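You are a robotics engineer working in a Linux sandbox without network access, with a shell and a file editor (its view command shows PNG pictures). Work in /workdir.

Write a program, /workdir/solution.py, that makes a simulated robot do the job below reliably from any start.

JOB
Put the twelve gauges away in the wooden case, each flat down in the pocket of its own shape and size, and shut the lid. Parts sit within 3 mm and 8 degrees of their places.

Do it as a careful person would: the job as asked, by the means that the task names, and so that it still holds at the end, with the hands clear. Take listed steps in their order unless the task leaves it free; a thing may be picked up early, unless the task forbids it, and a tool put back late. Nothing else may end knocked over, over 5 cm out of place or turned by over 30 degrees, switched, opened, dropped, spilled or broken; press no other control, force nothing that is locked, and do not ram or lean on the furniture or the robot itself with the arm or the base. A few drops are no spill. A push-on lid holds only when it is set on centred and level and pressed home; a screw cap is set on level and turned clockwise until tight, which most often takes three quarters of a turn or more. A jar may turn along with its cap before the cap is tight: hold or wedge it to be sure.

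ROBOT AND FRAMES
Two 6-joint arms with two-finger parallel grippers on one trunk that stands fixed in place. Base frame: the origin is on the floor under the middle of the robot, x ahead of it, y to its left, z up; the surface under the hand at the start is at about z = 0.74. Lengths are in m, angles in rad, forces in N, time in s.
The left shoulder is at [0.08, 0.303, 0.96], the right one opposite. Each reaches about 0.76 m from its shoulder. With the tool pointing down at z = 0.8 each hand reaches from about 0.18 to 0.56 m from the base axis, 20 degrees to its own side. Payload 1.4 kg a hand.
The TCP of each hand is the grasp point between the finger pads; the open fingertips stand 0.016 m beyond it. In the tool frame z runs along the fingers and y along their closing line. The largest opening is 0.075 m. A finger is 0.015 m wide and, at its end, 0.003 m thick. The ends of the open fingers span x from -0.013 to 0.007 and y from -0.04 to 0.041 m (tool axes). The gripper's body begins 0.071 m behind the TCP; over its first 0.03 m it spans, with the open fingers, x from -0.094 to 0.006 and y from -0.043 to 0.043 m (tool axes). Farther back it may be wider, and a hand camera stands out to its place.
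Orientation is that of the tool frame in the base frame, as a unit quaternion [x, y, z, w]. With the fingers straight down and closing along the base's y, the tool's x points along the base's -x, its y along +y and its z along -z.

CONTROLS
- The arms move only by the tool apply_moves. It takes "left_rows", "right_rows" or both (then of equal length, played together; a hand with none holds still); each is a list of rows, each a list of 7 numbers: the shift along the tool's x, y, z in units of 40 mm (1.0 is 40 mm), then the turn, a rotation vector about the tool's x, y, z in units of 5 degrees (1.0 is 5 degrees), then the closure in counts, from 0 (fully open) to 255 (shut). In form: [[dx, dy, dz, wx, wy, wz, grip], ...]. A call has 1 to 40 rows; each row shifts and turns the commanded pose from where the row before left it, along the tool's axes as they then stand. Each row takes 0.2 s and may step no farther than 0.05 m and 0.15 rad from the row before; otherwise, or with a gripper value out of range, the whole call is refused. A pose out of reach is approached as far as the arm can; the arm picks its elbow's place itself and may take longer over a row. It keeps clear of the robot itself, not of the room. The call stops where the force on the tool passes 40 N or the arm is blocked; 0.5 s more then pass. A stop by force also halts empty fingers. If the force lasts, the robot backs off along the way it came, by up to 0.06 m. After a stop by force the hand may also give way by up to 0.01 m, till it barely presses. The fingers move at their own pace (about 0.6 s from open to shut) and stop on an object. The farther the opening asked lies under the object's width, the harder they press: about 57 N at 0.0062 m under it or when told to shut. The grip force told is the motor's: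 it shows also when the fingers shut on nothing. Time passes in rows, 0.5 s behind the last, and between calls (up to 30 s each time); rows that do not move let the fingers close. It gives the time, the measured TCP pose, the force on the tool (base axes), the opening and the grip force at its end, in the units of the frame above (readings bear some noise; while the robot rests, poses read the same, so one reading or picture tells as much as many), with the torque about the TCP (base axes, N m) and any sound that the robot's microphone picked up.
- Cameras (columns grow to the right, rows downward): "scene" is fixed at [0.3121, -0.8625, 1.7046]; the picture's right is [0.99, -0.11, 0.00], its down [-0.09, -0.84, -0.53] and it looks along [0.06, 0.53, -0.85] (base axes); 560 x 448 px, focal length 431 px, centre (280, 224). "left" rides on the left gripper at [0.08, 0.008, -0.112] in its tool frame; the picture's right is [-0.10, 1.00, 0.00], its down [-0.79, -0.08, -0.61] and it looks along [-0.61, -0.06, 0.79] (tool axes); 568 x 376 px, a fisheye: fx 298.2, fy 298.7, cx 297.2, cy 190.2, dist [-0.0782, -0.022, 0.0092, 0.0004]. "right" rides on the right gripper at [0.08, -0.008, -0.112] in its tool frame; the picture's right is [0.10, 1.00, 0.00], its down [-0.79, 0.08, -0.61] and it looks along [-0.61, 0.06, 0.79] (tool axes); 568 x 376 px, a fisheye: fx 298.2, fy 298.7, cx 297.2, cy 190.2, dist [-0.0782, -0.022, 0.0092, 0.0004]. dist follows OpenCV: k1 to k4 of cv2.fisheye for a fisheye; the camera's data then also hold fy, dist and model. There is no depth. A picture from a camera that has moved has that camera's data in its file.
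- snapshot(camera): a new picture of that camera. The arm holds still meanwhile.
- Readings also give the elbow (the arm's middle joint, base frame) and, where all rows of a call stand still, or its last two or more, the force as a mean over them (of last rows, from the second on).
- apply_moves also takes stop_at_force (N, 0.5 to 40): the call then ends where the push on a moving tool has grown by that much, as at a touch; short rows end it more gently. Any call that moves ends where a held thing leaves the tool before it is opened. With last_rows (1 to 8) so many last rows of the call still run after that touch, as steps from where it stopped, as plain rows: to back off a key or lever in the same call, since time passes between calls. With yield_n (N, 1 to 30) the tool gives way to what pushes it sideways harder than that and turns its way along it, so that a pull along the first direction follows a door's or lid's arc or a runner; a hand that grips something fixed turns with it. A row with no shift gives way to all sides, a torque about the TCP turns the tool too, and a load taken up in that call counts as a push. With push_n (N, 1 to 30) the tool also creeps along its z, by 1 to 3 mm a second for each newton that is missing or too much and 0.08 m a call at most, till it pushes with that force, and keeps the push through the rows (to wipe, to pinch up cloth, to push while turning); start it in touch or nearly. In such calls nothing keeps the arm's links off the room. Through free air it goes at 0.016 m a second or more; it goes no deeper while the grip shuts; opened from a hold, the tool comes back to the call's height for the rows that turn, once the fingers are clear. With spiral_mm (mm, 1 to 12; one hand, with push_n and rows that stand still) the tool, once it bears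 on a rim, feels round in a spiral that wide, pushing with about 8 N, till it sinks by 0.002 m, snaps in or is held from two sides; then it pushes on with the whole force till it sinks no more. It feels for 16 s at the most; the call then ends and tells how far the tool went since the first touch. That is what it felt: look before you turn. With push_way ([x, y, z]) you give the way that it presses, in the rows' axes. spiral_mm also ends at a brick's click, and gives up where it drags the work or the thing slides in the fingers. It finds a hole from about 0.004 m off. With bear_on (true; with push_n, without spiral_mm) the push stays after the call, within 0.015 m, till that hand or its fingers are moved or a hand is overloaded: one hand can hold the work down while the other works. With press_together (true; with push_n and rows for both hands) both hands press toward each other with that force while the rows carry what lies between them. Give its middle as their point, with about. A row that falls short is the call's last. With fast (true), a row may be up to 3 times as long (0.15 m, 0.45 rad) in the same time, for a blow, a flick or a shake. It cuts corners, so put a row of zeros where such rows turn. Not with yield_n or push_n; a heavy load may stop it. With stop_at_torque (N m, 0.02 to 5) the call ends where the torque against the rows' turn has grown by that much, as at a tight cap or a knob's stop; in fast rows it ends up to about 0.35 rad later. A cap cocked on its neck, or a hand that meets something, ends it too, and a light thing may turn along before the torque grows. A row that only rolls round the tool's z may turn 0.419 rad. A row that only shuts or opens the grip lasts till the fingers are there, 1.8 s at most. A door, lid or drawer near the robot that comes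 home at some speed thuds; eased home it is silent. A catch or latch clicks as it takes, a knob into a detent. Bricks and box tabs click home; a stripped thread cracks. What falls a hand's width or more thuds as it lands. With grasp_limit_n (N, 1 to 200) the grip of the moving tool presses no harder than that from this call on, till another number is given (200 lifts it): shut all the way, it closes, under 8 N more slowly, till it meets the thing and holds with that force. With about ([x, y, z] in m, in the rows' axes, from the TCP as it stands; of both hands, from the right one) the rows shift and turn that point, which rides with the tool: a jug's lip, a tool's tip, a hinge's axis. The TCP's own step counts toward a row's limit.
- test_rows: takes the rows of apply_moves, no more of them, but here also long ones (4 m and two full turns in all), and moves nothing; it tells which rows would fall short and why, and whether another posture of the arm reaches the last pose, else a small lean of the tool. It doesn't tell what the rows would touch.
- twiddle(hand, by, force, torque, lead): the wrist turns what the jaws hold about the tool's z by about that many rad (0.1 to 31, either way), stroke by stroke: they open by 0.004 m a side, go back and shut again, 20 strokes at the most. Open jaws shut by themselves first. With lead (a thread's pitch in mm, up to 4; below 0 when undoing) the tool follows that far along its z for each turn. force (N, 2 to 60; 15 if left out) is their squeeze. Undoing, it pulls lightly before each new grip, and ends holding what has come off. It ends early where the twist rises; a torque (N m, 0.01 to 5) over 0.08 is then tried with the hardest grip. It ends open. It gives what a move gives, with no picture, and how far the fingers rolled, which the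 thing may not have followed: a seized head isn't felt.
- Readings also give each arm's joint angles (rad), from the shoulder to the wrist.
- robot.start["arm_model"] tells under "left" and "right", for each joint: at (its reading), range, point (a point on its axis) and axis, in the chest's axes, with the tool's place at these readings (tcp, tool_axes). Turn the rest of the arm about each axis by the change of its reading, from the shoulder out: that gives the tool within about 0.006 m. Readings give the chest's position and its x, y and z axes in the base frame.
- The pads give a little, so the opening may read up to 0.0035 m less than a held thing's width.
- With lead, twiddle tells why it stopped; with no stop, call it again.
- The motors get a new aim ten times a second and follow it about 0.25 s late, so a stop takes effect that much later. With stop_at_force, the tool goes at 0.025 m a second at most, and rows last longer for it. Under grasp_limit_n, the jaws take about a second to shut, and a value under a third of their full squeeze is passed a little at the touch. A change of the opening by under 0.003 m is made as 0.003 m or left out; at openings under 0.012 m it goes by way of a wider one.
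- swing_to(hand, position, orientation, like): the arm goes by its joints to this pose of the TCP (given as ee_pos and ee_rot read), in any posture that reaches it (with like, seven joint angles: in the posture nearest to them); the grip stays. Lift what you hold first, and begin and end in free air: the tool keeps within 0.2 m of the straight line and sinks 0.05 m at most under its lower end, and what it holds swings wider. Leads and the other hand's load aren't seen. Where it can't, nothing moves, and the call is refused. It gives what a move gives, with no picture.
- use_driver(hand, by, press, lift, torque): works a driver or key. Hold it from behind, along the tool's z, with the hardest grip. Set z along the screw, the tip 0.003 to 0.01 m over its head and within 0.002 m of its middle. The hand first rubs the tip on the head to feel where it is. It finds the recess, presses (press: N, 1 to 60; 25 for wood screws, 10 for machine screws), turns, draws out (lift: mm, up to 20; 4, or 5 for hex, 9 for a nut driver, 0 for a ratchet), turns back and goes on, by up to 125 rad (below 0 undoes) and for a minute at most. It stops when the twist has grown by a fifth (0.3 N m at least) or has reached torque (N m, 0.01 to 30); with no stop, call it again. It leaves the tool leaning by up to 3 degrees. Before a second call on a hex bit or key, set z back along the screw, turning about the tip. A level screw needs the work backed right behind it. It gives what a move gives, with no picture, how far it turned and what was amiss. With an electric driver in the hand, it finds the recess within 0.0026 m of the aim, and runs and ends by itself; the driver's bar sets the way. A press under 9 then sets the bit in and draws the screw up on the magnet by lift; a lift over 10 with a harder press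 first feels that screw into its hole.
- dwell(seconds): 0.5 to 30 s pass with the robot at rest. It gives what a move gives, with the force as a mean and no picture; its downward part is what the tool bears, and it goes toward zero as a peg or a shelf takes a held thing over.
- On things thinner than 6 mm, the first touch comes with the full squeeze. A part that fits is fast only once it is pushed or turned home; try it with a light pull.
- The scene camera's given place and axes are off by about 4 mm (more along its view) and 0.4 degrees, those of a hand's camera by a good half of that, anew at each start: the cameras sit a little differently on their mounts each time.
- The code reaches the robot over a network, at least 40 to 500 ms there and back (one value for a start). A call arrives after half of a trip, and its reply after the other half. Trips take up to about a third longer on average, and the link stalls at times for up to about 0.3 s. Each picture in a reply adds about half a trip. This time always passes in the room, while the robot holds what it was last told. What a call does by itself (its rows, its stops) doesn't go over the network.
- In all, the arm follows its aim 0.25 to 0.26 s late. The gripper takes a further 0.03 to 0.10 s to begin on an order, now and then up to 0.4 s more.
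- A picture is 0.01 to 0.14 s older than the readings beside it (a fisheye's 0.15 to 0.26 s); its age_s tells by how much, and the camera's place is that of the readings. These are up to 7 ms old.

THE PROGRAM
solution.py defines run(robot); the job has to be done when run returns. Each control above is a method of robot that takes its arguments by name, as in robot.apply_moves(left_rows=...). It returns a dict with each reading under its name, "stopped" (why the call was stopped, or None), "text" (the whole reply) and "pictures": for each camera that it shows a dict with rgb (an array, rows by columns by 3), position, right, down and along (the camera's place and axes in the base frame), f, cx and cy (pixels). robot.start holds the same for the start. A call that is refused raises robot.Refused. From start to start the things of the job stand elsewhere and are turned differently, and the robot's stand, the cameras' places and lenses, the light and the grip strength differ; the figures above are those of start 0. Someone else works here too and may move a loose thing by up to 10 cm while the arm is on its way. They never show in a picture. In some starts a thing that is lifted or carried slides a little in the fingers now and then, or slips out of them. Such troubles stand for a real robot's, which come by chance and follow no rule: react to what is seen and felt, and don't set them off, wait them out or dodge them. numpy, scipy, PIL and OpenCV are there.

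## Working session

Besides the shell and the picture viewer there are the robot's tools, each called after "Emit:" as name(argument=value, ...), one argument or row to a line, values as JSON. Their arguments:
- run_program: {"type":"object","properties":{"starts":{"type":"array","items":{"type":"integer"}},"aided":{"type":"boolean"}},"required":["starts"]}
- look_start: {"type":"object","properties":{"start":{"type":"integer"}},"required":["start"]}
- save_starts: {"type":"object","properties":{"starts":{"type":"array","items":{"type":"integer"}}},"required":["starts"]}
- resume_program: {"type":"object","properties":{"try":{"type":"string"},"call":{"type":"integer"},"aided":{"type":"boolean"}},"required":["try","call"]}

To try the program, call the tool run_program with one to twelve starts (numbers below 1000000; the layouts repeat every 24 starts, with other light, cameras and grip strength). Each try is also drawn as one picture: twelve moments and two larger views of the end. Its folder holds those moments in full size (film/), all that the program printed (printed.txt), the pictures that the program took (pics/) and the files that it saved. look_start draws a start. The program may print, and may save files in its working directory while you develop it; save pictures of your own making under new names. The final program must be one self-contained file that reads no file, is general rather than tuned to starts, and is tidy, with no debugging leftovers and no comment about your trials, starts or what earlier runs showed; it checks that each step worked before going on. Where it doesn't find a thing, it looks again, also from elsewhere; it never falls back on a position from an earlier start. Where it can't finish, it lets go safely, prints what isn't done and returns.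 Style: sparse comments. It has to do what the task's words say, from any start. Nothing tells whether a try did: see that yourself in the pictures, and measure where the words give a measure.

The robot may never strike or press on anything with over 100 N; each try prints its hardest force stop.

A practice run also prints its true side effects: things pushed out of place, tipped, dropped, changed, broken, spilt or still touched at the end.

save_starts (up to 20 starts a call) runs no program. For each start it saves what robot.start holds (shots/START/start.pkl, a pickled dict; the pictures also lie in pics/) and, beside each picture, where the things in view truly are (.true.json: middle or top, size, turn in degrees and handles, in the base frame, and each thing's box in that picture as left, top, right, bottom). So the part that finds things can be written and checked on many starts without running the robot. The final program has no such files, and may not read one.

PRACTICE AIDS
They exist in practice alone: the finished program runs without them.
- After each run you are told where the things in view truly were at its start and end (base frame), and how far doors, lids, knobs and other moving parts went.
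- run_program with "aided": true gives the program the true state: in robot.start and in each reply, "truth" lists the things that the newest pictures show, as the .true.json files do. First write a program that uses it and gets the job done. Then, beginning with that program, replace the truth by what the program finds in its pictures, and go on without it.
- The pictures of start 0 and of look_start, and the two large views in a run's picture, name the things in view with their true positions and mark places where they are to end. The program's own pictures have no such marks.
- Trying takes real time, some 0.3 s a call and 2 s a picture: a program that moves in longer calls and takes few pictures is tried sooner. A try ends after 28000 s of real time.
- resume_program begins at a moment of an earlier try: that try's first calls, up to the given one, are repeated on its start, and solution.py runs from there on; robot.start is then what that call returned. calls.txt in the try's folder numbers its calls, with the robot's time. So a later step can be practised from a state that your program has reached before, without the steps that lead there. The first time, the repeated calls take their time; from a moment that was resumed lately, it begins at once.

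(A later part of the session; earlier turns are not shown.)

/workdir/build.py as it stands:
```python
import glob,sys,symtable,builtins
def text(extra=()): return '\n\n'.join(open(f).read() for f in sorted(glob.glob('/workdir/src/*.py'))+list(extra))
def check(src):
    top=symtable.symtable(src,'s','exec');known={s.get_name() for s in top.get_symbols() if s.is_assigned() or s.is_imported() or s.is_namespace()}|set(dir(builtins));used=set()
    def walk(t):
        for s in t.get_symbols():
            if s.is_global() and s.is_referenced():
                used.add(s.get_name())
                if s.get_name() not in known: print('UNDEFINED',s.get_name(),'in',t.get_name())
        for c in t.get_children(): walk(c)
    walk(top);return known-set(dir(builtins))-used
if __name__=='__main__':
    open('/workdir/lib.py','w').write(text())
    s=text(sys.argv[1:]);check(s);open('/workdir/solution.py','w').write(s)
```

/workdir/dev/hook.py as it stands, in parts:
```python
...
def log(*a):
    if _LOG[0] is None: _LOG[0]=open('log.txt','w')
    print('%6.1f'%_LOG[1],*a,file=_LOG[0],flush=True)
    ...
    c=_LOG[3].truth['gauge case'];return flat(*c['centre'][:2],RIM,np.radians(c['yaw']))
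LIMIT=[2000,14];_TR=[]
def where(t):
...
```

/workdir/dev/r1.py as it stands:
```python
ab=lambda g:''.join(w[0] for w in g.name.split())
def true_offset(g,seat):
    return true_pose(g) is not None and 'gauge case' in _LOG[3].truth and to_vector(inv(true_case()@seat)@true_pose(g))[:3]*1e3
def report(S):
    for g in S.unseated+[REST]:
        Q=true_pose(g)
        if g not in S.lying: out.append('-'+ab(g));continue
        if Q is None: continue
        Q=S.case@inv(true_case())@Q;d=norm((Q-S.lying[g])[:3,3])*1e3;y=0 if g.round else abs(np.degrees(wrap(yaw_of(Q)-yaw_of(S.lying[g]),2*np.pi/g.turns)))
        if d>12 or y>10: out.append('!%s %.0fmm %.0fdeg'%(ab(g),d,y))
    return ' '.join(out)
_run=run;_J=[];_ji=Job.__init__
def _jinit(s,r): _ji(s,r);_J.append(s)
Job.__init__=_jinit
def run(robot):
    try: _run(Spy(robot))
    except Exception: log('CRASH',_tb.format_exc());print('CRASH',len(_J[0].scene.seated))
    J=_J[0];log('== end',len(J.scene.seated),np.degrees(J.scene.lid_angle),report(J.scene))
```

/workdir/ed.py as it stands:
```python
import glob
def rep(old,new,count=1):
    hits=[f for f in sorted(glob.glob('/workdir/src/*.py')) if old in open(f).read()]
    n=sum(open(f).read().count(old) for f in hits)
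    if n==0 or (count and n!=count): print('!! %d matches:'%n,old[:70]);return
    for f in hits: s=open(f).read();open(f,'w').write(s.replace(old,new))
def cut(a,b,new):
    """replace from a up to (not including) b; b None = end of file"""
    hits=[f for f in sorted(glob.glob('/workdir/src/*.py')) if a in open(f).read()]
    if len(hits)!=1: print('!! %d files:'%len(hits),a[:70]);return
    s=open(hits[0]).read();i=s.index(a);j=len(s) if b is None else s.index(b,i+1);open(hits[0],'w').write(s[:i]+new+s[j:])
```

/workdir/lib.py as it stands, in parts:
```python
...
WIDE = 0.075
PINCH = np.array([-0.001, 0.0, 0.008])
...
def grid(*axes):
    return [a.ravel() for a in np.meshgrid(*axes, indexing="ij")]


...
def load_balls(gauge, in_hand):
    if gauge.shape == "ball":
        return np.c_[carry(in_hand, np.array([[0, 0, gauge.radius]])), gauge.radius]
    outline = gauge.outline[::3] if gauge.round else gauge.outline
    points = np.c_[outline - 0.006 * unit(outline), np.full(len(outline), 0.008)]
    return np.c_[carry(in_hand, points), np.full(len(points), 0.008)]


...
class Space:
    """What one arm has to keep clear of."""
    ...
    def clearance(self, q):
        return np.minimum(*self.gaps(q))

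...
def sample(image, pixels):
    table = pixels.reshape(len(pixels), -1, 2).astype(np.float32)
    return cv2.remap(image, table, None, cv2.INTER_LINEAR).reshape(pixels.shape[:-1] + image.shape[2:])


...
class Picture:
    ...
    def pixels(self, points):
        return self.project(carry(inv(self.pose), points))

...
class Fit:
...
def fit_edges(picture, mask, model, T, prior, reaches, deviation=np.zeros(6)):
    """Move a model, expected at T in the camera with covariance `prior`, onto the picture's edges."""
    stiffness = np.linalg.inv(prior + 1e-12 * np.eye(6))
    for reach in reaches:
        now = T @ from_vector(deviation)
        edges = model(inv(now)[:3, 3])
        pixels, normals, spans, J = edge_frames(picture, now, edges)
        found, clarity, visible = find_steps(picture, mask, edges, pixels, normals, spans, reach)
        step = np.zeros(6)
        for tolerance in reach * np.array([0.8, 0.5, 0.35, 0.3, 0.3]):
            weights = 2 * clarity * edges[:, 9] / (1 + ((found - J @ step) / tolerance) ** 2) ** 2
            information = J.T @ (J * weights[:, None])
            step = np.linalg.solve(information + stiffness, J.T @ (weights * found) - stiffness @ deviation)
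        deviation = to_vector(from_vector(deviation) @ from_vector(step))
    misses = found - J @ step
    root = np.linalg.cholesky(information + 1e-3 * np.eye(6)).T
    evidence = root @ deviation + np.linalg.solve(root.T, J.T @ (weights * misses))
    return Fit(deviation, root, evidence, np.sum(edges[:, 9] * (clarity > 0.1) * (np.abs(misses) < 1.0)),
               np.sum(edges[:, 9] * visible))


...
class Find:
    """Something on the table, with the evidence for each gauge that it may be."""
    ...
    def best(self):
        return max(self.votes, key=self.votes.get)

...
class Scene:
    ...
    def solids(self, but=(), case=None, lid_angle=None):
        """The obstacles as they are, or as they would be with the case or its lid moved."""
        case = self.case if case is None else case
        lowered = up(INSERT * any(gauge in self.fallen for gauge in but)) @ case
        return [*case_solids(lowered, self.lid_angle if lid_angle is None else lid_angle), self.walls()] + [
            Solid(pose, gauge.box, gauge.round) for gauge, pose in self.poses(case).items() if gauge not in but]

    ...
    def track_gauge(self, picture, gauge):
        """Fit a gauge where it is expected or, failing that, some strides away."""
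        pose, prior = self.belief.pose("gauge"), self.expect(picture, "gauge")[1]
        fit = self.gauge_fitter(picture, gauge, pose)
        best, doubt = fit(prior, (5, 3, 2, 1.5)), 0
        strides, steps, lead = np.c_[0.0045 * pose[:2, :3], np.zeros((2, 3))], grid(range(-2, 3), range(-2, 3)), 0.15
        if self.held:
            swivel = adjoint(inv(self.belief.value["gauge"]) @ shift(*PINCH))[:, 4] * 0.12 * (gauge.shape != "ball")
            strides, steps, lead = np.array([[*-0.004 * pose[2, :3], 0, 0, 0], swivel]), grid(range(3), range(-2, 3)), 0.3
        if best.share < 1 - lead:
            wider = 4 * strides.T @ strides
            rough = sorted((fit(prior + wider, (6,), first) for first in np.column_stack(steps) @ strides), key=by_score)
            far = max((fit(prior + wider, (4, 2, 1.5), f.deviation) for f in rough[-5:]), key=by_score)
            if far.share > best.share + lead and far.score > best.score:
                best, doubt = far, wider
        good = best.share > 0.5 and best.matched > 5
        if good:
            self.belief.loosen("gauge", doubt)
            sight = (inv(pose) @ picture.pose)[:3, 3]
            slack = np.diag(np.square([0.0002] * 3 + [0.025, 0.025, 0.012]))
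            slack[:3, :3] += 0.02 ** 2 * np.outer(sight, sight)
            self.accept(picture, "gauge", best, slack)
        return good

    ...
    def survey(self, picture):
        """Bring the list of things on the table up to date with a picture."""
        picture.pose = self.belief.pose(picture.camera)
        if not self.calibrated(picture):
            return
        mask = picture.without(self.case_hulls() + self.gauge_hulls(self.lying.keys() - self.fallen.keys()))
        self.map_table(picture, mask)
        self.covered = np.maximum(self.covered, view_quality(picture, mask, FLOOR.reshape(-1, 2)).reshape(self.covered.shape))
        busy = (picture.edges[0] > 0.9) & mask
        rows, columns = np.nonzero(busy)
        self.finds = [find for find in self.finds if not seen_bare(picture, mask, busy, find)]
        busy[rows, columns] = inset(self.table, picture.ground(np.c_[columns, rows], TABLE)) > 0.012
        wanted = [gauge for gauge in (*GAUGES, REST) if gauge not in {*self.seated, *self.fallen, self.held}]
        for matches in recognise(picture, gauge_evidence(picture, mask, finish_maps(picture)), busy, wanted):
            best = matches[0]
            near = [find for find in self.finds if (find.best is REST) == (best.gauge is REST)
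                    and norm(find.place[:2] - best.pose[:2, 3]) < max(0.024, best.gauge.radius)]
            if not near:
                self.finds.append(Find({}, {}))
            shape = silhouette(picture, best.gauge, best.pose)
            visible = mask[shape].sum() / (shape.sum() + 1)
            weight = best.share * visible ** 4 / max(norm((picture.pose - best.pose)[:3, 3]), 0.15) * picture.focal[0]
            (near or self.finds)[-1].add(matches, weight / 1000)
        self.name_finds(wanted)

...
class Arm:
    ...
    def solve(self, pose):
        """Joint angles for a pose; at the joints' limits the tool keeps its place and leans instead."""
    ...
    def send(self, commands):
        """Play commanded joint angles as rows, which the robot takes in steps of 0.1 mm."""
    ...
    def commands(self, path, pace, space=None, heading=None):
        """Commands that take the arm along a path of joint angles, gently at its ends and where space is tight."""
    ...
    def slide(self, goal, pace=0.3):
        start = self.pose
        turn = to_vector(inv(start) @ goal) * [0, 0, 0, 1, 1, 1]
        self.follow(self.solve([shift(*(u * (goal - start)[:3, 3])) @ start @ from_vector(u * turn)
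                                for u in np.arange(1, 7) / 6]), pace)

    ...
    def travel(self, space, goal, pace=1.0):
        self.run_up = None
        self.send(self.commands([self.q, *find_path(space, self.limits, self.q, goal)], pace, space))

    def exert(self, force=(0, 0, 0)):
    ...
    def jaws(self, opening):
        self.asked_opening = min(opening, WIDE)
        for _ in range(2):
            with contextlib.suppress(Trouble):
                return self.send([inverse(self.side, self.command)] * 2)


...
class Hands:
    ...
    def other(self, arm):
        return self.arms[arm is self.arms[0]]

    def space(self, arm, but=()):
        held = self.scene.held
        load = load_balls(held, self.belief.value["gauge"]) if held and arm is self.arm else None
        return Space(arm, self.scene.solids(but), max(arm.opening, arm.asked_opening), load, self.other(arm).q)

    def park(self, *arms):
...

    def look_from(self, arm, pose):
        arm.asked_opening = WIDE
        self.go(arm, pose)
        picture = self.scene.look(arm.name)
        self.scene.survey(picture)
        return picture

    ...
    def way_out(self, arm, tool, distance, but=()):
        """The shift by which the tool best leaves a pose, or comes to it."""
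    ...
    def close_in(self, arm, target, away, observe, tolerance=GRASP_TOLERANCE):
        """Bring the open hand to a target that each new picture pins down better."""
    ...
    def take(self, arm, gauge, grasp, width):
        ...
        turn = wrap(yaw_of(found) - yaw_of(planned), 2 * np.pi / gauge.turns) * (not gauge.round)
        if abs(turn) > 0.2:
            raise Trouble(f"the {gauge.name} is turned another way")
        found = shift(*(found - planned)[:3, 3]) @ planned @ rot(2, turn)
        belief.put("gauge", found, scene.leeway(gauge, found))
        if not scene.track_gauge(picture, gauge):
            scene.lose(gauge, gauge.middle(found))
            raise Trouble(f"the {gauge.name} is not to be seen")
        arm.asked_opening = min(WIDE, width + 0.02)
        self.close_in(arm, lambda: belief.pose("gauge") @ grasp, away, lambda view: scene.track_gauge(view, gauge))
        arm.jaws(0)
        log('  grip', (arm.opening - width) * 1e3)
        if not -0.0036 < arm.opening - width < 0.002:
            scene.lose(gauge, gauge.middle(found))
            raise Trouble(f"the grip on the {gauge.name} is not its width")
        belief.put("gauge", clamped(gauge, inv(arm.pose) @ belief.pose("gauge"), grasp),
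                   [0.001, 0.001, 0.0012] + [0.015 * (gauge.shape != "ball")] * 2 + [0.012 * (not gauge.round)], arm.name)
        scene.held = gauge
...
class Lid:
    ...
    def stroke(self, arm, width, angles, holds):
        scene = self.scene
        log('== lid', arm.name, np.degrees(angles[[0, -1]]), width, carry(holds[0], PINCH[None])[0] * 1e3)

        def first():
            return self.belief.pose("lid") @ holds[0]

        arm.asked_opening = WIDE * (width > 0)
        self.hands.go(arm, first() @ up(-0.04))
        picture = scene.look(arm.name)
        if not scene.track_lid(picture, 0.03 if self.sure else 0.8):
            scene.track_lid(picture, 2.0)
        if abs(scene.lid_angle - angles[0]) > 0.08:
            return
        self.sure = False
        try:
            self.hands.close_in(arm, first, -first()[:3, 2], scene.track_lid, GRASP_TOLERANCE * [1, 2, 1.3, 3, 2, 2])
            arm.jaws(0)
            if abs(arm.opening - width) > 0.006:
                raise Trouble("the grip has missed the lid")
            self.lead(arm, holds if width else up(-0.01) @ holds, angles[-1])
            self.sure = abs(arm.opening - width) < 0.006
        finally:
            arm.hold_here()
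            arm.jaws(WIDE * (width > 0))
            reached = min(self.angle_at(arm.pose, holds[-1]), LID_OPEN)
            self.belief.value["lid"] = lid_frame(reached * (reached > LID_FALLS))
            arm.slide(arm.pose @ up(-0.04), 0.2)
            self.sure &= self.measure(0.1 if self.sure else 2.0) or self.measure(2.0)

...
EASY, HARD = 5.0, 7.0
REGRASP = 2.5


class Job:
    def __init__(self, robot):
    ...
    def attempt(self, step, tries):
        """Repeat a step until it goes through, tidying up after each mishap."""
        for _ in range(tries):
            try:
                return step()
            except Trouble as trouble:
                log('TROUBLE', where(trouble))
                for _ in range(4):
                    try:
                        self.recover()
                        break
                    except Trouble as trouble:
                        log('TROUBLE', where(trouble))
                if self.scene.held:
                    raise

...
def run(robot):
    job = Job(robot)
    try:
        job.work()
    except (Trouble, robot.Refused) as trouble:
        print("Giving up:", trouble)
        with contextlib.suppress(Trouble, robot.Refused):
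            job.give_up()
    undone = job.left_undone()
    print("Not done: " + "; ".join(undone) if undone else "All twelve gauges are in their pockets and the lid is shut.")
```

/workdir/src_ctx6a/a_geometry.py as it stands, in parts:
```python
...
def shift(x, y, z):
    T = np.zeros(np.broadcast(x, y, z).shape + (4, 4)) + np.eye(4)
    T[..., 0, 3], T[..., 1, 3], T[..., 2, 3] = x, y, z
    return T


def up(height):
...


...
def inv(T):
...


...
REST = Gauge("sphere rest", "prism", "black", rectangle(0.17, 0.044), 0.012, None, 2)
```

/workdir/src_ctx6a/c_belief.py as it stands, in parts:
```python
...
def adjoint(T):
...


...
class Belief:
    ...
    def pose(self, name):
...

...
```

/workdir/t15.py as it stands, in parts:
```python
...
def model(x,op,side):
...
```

```bash
cd /workdir && cp -r src src_ctx7a && cat > e7.py <<'E'
from ed import *
rep('''    table = pixels.reshape(len(pixels), -1, 2).astype(np.float32)
''','''    table = pixels.reshape(len(pixels), -1, 2).astype(np.float32)
''')
rep('''        edges = model(inv(now)[:3, 3])
''','''        edges = model(inv(now)[:3, 3])
        if not len(edges):
            return Fit(deviation, np.zeros((6, 6)), np.zeros(6), 0.0, 0.0)
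''')
rep('''            if not near:
                self.finds.append(Find({}, {}))
''','''            if not near:
                self.finds.append(Find({}, {}))
            elif best.gauge is REST and best.share < 0.6:
                continue
''')
rep('''            swivel = adjoint(inv(self.belief.value["gauge"]) @ shift(*PINCH))[:, 4] * 0.12 * (gauge.shape != "ball")
            strides, steps, lead = np.array([[*-0.004 * pose[2, :3], 0, 0, 0], swivel]), grid(range(3), range(-2, 3)), 0.3
''','''            strides, steps, lead = np.array([[*-0.004 * pose[2, :3], 0, 0, 0]]), grid(range(4)), 0.3
''')
rep('''    def look_from(self, arm, pose):
        arm.asked_opening = WIDE
''','''    def look_from(self, arm, pose, opening=WIDE):
        arm.asked_opening = opening
''')
rep('''    def space(self, arm, but=()):
        held = self.scene.held
        load = load_balls(held, self.belief.value["gauge"]) if held and arm is self.arm else None
        return Space(arm, self.scene.solids(but), max(arm.opening, arm.asked_opening), load, self.other(arm).q)
''','''    def space(self, arm, but=()):
        held = self.scene.held
        load = load_balls(held, self.belief.value["gauge"]) if held and arm is self.arm else None
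        return Space(arm, self.scene.solids(but), arm.asked_opening or arm.opening, load, self.other(arm).q)
''')
rep('''        arm.asked_opening = WIDE
        away = self.way_out(arm, planned @ grasp, 0.03 + gauge.height / 2, [gauge])
        picture = self.look_from(arm, shift(*away) @ planned @ grasp)
''','''        arm.asked_opening = narrow = min(WIDE, width + 0.02)
        away = self.way_out(arm, planned @ grasp, 0.03 + gauge.height / 2, [gauge])
        above = shift(*away) @ planned @ grasp
        roomy = Space(arm, scene.solids([gauge]), WIDE).clearance(arm.solve(above[None]))[0] > 0.014
        picture = self.look_from(arm, above, WIDE if roomy else narrow)
''')
rep('''        arm.asked_opening = min(WIDE, width + 0.02)
        self.close_in(''','''        arm.asked_opening = narrow
        self.close_in(''')
rep('''            arm.slide(arm.pose @ up(-0.04), 0.2)
''','''            with contextlib.suppress(Trouble):
                arm.slide(arm.pose @ up(-0.04), 0.2)
''')
rep('''        self.run_up = None
        self.send(self.commands([self.q, *find_path''','''        self.run_up = None
        log('    ends', space.clearance(np.array([self.q, goal])) * 1e3)
        self.send(self.commands([self.q, *find_path''')
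E
python3 e7.py; sed -n 1,135p src/a_geometry.py; cat src/c_belief.py
```

```text
"""Put twelve gauges into their pockets in the wooden case and shut the lid."""

import contextlib
import copy
import functools
import itertools
from dataclasses import dataclass

import cv2
import numpy as np
from scipy.optimize import least_squares, linear_sum_assignment
from scipy.sparse.csgraph import dijkstra
from scipy.spatial.transform import Rotation

RANDOM = np.random.default_rng(0)


class Trouble(Exception):
    """A step did not work out; the caller may look again and retry."""


# ---------------------------------------------------------------- frames

def rot(axis, angle):
    angle = np.asarray(angle, float)
    i, j = (axis + 1) % 3, (axis + 2) % 3
    T = np.zeros(angle.shape + (4, 4))
    T[..., axis, axis] = T[..., 3, 3] = 1
    T[..., i, i] = T[..., j, j] = np.cos(angle)
    T[..., j, i] = np.sin(angle)
    T[..., i, j] = -T[..., j, i]
    return T


def shift(x, y, z):
    T = np.zeros(np.broadcast(x, y, z).shape + (4, 4)) + np.eye(4)
    T[..., 0, 3], T[..., 1, 3], T[..., 2, 3] = x, y, z
    return T


def up(height):
    return shift(0, 0, height)


def flat(x, y, z, yaw):
    return shift(x, y, z) @ rot(2, yaw)


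def inv(T):
    out = np.zeros_like(T)
    out[..., :3, :3] = np.swapaxes(T[..., :3, :3], -1, -2)
    out[..., :3, 3:] = -out[..., :3, :3] @ T[..., :3, 3:]
    out[..., 3, 3] = 1
    return out


def carry(T, points):
    return points @ np.swapaxes(T[..., :3, :3], -1, -2) + T[..., None, :3, 3]


def from_vector(v):
    T = shift(*v[:3])
    T[:3, :3] = cv2.Rodrigues(np.array(v[3:], float))[0]
    return T


def to_vector(T):
    return np.concatenate([T[..., :3, 3], Rotation.from_matrix(T[..., :3, :3]).as_rotvec()], -1)


def yaw_of(T):
    return np.arctan2(T[..., 1, 0], T[..., 0, 0])


def lean_of(T):
    return np.arccos(np.clip(np.abs(T[..., 2, 2]), 0, 1))


def wrap(angle, period=2 * np.pi):
    return (angle + period / 2) % period - period / 2


def norm(v):
    return np.sqrt(np.sum(np.square(v), -1))


def unit(v):
    return v / (norm(v)[..., None] + 1e-12)


def corners(low, high):
    return np.array(list(itertools.product(*zip(low, high))))


def rectangle(length, width):
    return np.array([[-1, -1], [1, -1], [1, 1], [-1, 1]]) * [length / 2, width / 2]


def polygon(radius, count, phase=0.0):
    angles = phase + np.arange(count) * 2 * np.pi / count
    return radius * np.c_[np.cos(angles), np.sin(angles)]


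def normals_of(outline):
    return unit(np.roll(outline, -1, 0) - outline)[:, ::-1] * [1, -1]


def inset(outline, points):
    """How far points lie inside a convex outline."""
    normals = normals_of(outline)
    return np.min(np.sum(outline * normals, 1) - points[..., :2] @ normals.T, -1)


# ---------------------------------------------------------------- the things

TABLE = 0.74
RIM = TABLE + 0.032
INSERT = -0.003
POCKET_DEPTH = 0.009
PLAY = 0.001
BEVEL = 0.0002
CASE_BOX = (-0.165, -0.105, -0.032), (0.165, 0.105, 0.0)
LID_BOX = (-0.165, -0.212, 0.0), (0.165, -0.002, 0.040)
TAB_BOX = (-0.025, -0.229, 0.011), (0.025, -0.212, 0.017)
LID_OPEN = np.radians(112)


def lid_frame(angle):
    return shift(0, 0.107, 0) @ rot(0, -np.asarray(angle))


@dataclass(frozen=True, eq=False)
class Gauge:
    """Its frame lies in the middle of its foot; `turns` counts the ways it fits its pocket."""
    name: str
# ---------------------------------------------------------------- estimation

# Mean and spread, in mrad, of the terms by which a joint's true angle differs from its reading.
JOINT_ERRORS = {
    "offset": ((0, 0, 0, 0, 0, 0), (15, 10, 25, 40, 35, 25)),
    "sag": ((0, 1, 4.5, 8, 18, 20), (1, 0.7, 3, 4, 10, 10)),
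    "backlash": ((-2.6, -1.1, -1, -1, -1, -1.4), (0.7, 0.7, 0.7, 0.7, 0.7, 0.7)),
    "ripple": ((0, 0, 0, 0, 0, 0), (3.5, 4, 5, 5, 4, 5)),
}
LINK_MASSES = ((1.47, (0, 0, 0.132)), (0.98, (0, 0, 0.126)), (0.87, (0, 0, 0.064)), (0.7, (-0.04, 0, -0.09)))


def adjoint(T):
    R = T[:3, :3]
    return np.block([[R, np.cross(T[:3, 3], R.T).T], [np.zeros((3, 3)), R]])


def gravity_torque(q):
    frames = links(1, q[..., None, :] + 1e-5 * np.eye(7, 6))
    energy = sum(mass * frame[..., 2, :] @ (*at, 1) for (mass, at), frame in zip(LINK_MASSES, frames))
    return 9.81e5 * (energy[..., 6:] - energy[..., :6])


def on_table(position, turn, height=0.0):
    return np.array([position, position, height, 0, 0, turn])


class Belief:
    """Kalman filter over the poses of things and cameras and the reading errors of the joints."""

    def __init__(self):
        self.slot, self.value, self.parent = {}, {}, {}
        self.reading, self.heading, self.force = {}, {}, {}
        self.P = np.zeros((0, 0))
        for hand in SIDES:
            self.heading[hand], self.force[hand] = np.zeros(6), np.zeros(3)
            for term, (mean, spread) in JOINT_ERRORS.items():
                self.put((hand, term), np.array(mean) / 1000, np.array(spread) / 1000)

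    def put(self, name, value, spread, parent=None):
        if name not in self.slot:
            self.slot[name] = slice(len(self.P), len(self.P) + 6)
            self.P = np.pad(self.P, (0, 6))
        self.value[name], self.parent[name] = value, parent
        self.P[self.slot[name]] = self.P[:, self.slot[name]] = 0
        self.loosen(name, spread)

    def loosen(self, name, spread):
        self.P[self.slot[name], self.slot[name]] += np.diag(np.square(spread)) if np.ndim(spread) == 1 else spread

    def read(self, hand, q):
        step = np.abs(q - self.reading.get(hand, q))
        self.reading[hand] = q
        kept = np.exp(-step / 0.4 - np.minimum(5 * step, 0.03))
        slot = self.slot[hand, "ripple"]
        self.value[hand, "ripple"] *= kept
        self.P[slot] *= kept[:, None]
        self.P[:, slot] *= kept
        self.loosen((hand, "ripple"), np.sqrt(1 - kept ** 2) * JOINT_ERRORS["ripple"][1] / 1000)

    def exerted(self, hand, q):
        """Joint torques that go into the force which the tool is meant to exert."""
        work = forward(SIDES[hand], q[..., None, :] + 1e-5 * np.eye(7, 6))[..., :3, 3] @ self.force[hand]
        return 1e5 * (work[..., :6] - work[..., 6:])

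    def factors(self, hand, q, heading):
        return {"offset": 1, "sag": gravity_torque(q) - self.exerted(hand, q), "backlash": heading, "ripple": 1}

    def error(self, hand, q, heading=0):
        return sum(self.value[hand, term] * factor for term, factor in self.factors(hand, q, heading).items())

    def joints(self, hand):
        return self.reading[hand] + self.error(hand, self.reading[hand], self.heading[hand])

    def pose(self, name):
        if name is None:
            return np.eye(4)
        if name in SIDES:
            return forward(SIDES[name], self.joints(name))
        return self.pose(self.parent[name]) @ self.value[name]

    def twists(self, name):
        """How a frame moves in the room with each entry of the state."""
        J = np.zeros((6, len(self.P)))
        if name in SIDES:
            nudged = forward(SIDES[name], self.joints(name) + 1e-6 * np.eye(6))
            screws = to_vector(nudged @ inv(self.pose(name))).T / 1e-6
            for term, factor in self.factors(name, self.reading[name], self.heading[name]).items():
                J[:, self.slot[name, term]] = screws * factor
        elif name is not None:
            J = self.twists(self.parent[name])
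            J[:, self.slot[name]] = adjoint(self.pose(name))
        return J

    def relative(self, name, viewer):
        T = self.pose(name)
        return inv(self.pose(viewer)) @ T, adjoint(inv(T)) @ (self.twists(name) - self.twists(viewer))

    def attach(self, name, parent):
        T, H = self.relative(name, parent)
        change = np.eye(len(self.P))
        change[self.slot[name]] = H
        self.P = change @ self.P @ change.T
        self.value[name], self.parent[name] = T, parent

    def correct(self, H, surprise, noise):
        gain = np.linalg.solve(H @ self.P @ H.T + noise, H @ self.P).T
        step = gain @ surprise
        self.P -= gain @ H @ self.P
        self.P = (self.P + self.P.T) / 2
        for name, slot in self.slot.items():
            value = self.value[name]
            self.value[name] = value + step[slot] if value.ndim == 1 else value @ from_vector(step[slot])
```

```bash
cd /workdir && grep -v settle runs/016_start43/log.txt | awk '$1>260 && $1<298' | cut -c1-170 | head -20;  grep "==" runs/016_start43/log.txt | cut -c1-200; ls runs/016_start43/st | tail -3
```

```text
 268.1     pushed [-3.5  1.4]
 270.2     pushed [-0.6  0.8]
 271.3    pic 27 right call 108
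 271.3      fit case 144/211 [ 0.1  0.3  0.2  0.7 -0.2 -0. ]
 271.3   down 1 [ 0.2 -2.2  1.7 -8.3  2.2  1.3] [-0.7 -0.   1. ] False 0.99 [-0.3 -0.6]
 277.8    pic 28 right call 113
 277.8      fit case 134/165 [ -1.   -3.5  -0.3 -10.3   2.7  -1. ]
 277.8   SITS long gauge block 0.96 27 [-0.2  0.   0.1  0.   0.   9.3] [-0.7 -0.   0. ]
 277.8 == medium gauge block right tilt 40 cost 8.2 None cpu 38 mem 133/2576 extra 0 !sr 19mm 1deg
 284.9    pic 29 right call 116
 284.9      fit case 97/124 [ 1.2  0.6  0.6  2.6 -3.8 -0.6]
 284.9 TROUBLE the medium gauge block is not to be seen @<lambda>>stow>transfer>pick>take
 291.4    pic 30 right call 121
 291.4      fit case 200/233 [ 0.7  0.7 -0.1  1.  -0.6  1.4]
 291.4     seek 0.60 0.00 0.00016 [ 1.  0. -0.] [ 520.7 -525.3  790.3]
 291.4     seek 0.00 -0.17 -0.02270 [1. 0. 0.] [1574.4 -809.   761.3]
 291.4     seek 0.33 -0.05 -0.00861 [ 1.  0. -0.] [ 512.8 -524.4  790.3]
 291.4     seek 0.46 -0.01 -0.00106 [1. 0. 0.] [ 512.  -513.5  761.3]
 291.4     seek 0.56 0.06 0.00983 [-0. -0.  1.] [ 520.8 -526.4  781. ]
 291.4     seek 0.31 -0.11 -0.01958 [-0. -0.  1.] [ 514.3 -504.3  752. ]
  21.4 == prepare [-0. -0.  0.] cpu 13 mem 157/2752 extra 0
  21.4 == lid right [111.9  45.8] 0.05 [   0.  -223.5   14. ]
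  64.8 == large ring gauge right tilt -8 cost 10.3 [340. -20.] cpu 23 mem 157/2640 extra 0
 117.7 == lid left [ 46.8 112. ] 0.04 [ 153. -150.   20.]
 164.9 == long gauge block left tilt -8 cost 11.9 [340. 140.] cpu 33 mem 125/2587 extra 0
 208.5 == long gauge block right tilt 44 cost 9.2 None cpu 35 mem 133/2611 extra 0 !sr 19mm 1deg
 277.8 == medium gauge block right tilt 40 cost 8.2 None cpu 38 mem 133/2576 extra 0 !sr 19mm 1deg
 291.4 == seek medium gauge block False
 297.4 == end 1 111.9917142802829 cpu 41 mem 197/2554 extra 0 !sr 19mm 1deg
029.pkl
030.pkl
031.pkl
```

```bash
cd /workdir && python3 build.py dev/hook.py dev/r1.py && python3 tv.py 016_start43 29 30 31
```

```text
(no output)
```

View /workdir/v/m.png

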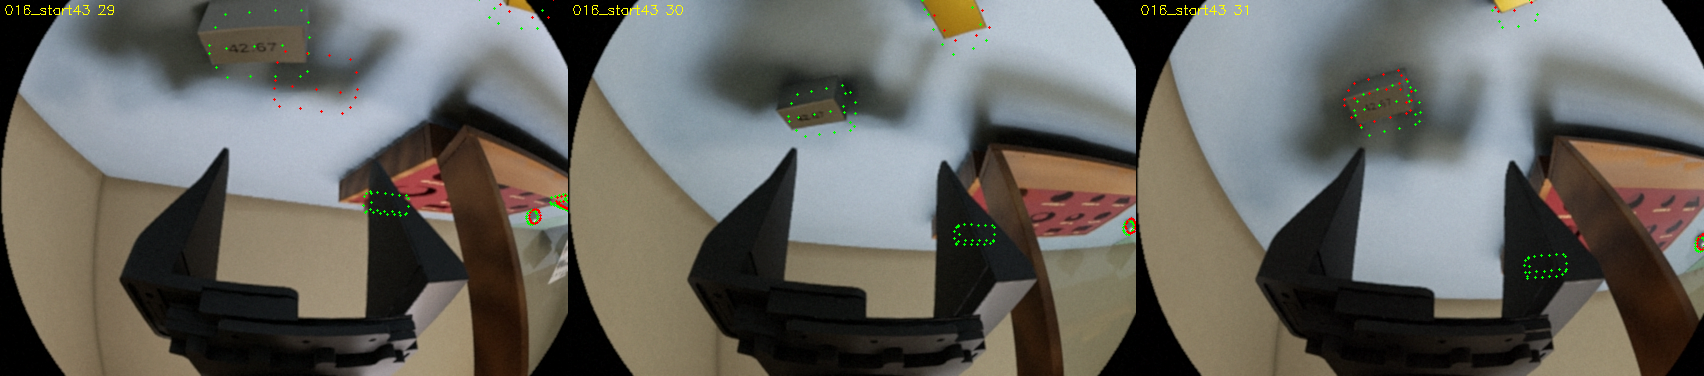

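```bash
cd /workdir && cat > e8.py <<'E'
from ed import *
rep('''REGRASP = 2.5
''','''REGRASP = 2.5
# A fit on a useless picture can end in a numerical error, and is then tried again like any other step.
MISHAPS = (Trouble, ValueError, IndexError, cv2.error)
''')
rep('''                return step()
            except Trouble as trouble:
''','''                return step()
            except MISHAPS as trouble:
''')
rep('''                        break
                    except Trouble as trouble:
''','''                        break
                    except MISHAPS as trouble:
''')
rep('''    except (Trouble, robot.Refused) as trouble:
        print("Giving up:", trouble)
        with contextlib.suppress(Trouble, robot.Refused):
''','''    except (*MISHAPS, robot.Refused) as trouble:
        print("Giving up:", trouble)
        with contextlib.suppress(*MISHAPS, robot.Refused):
''')
E
python3 e8.py; sed -i 's/LIMIT=\[2000,14\]/LIMIT=[2600,20]/' dev/hook.py; python3 build.py dev/hook.py dev/r1.py
rm -rf runs/00[1-9]_*/st runs/01[0-2]_*/st
```

```text
(no output)
```

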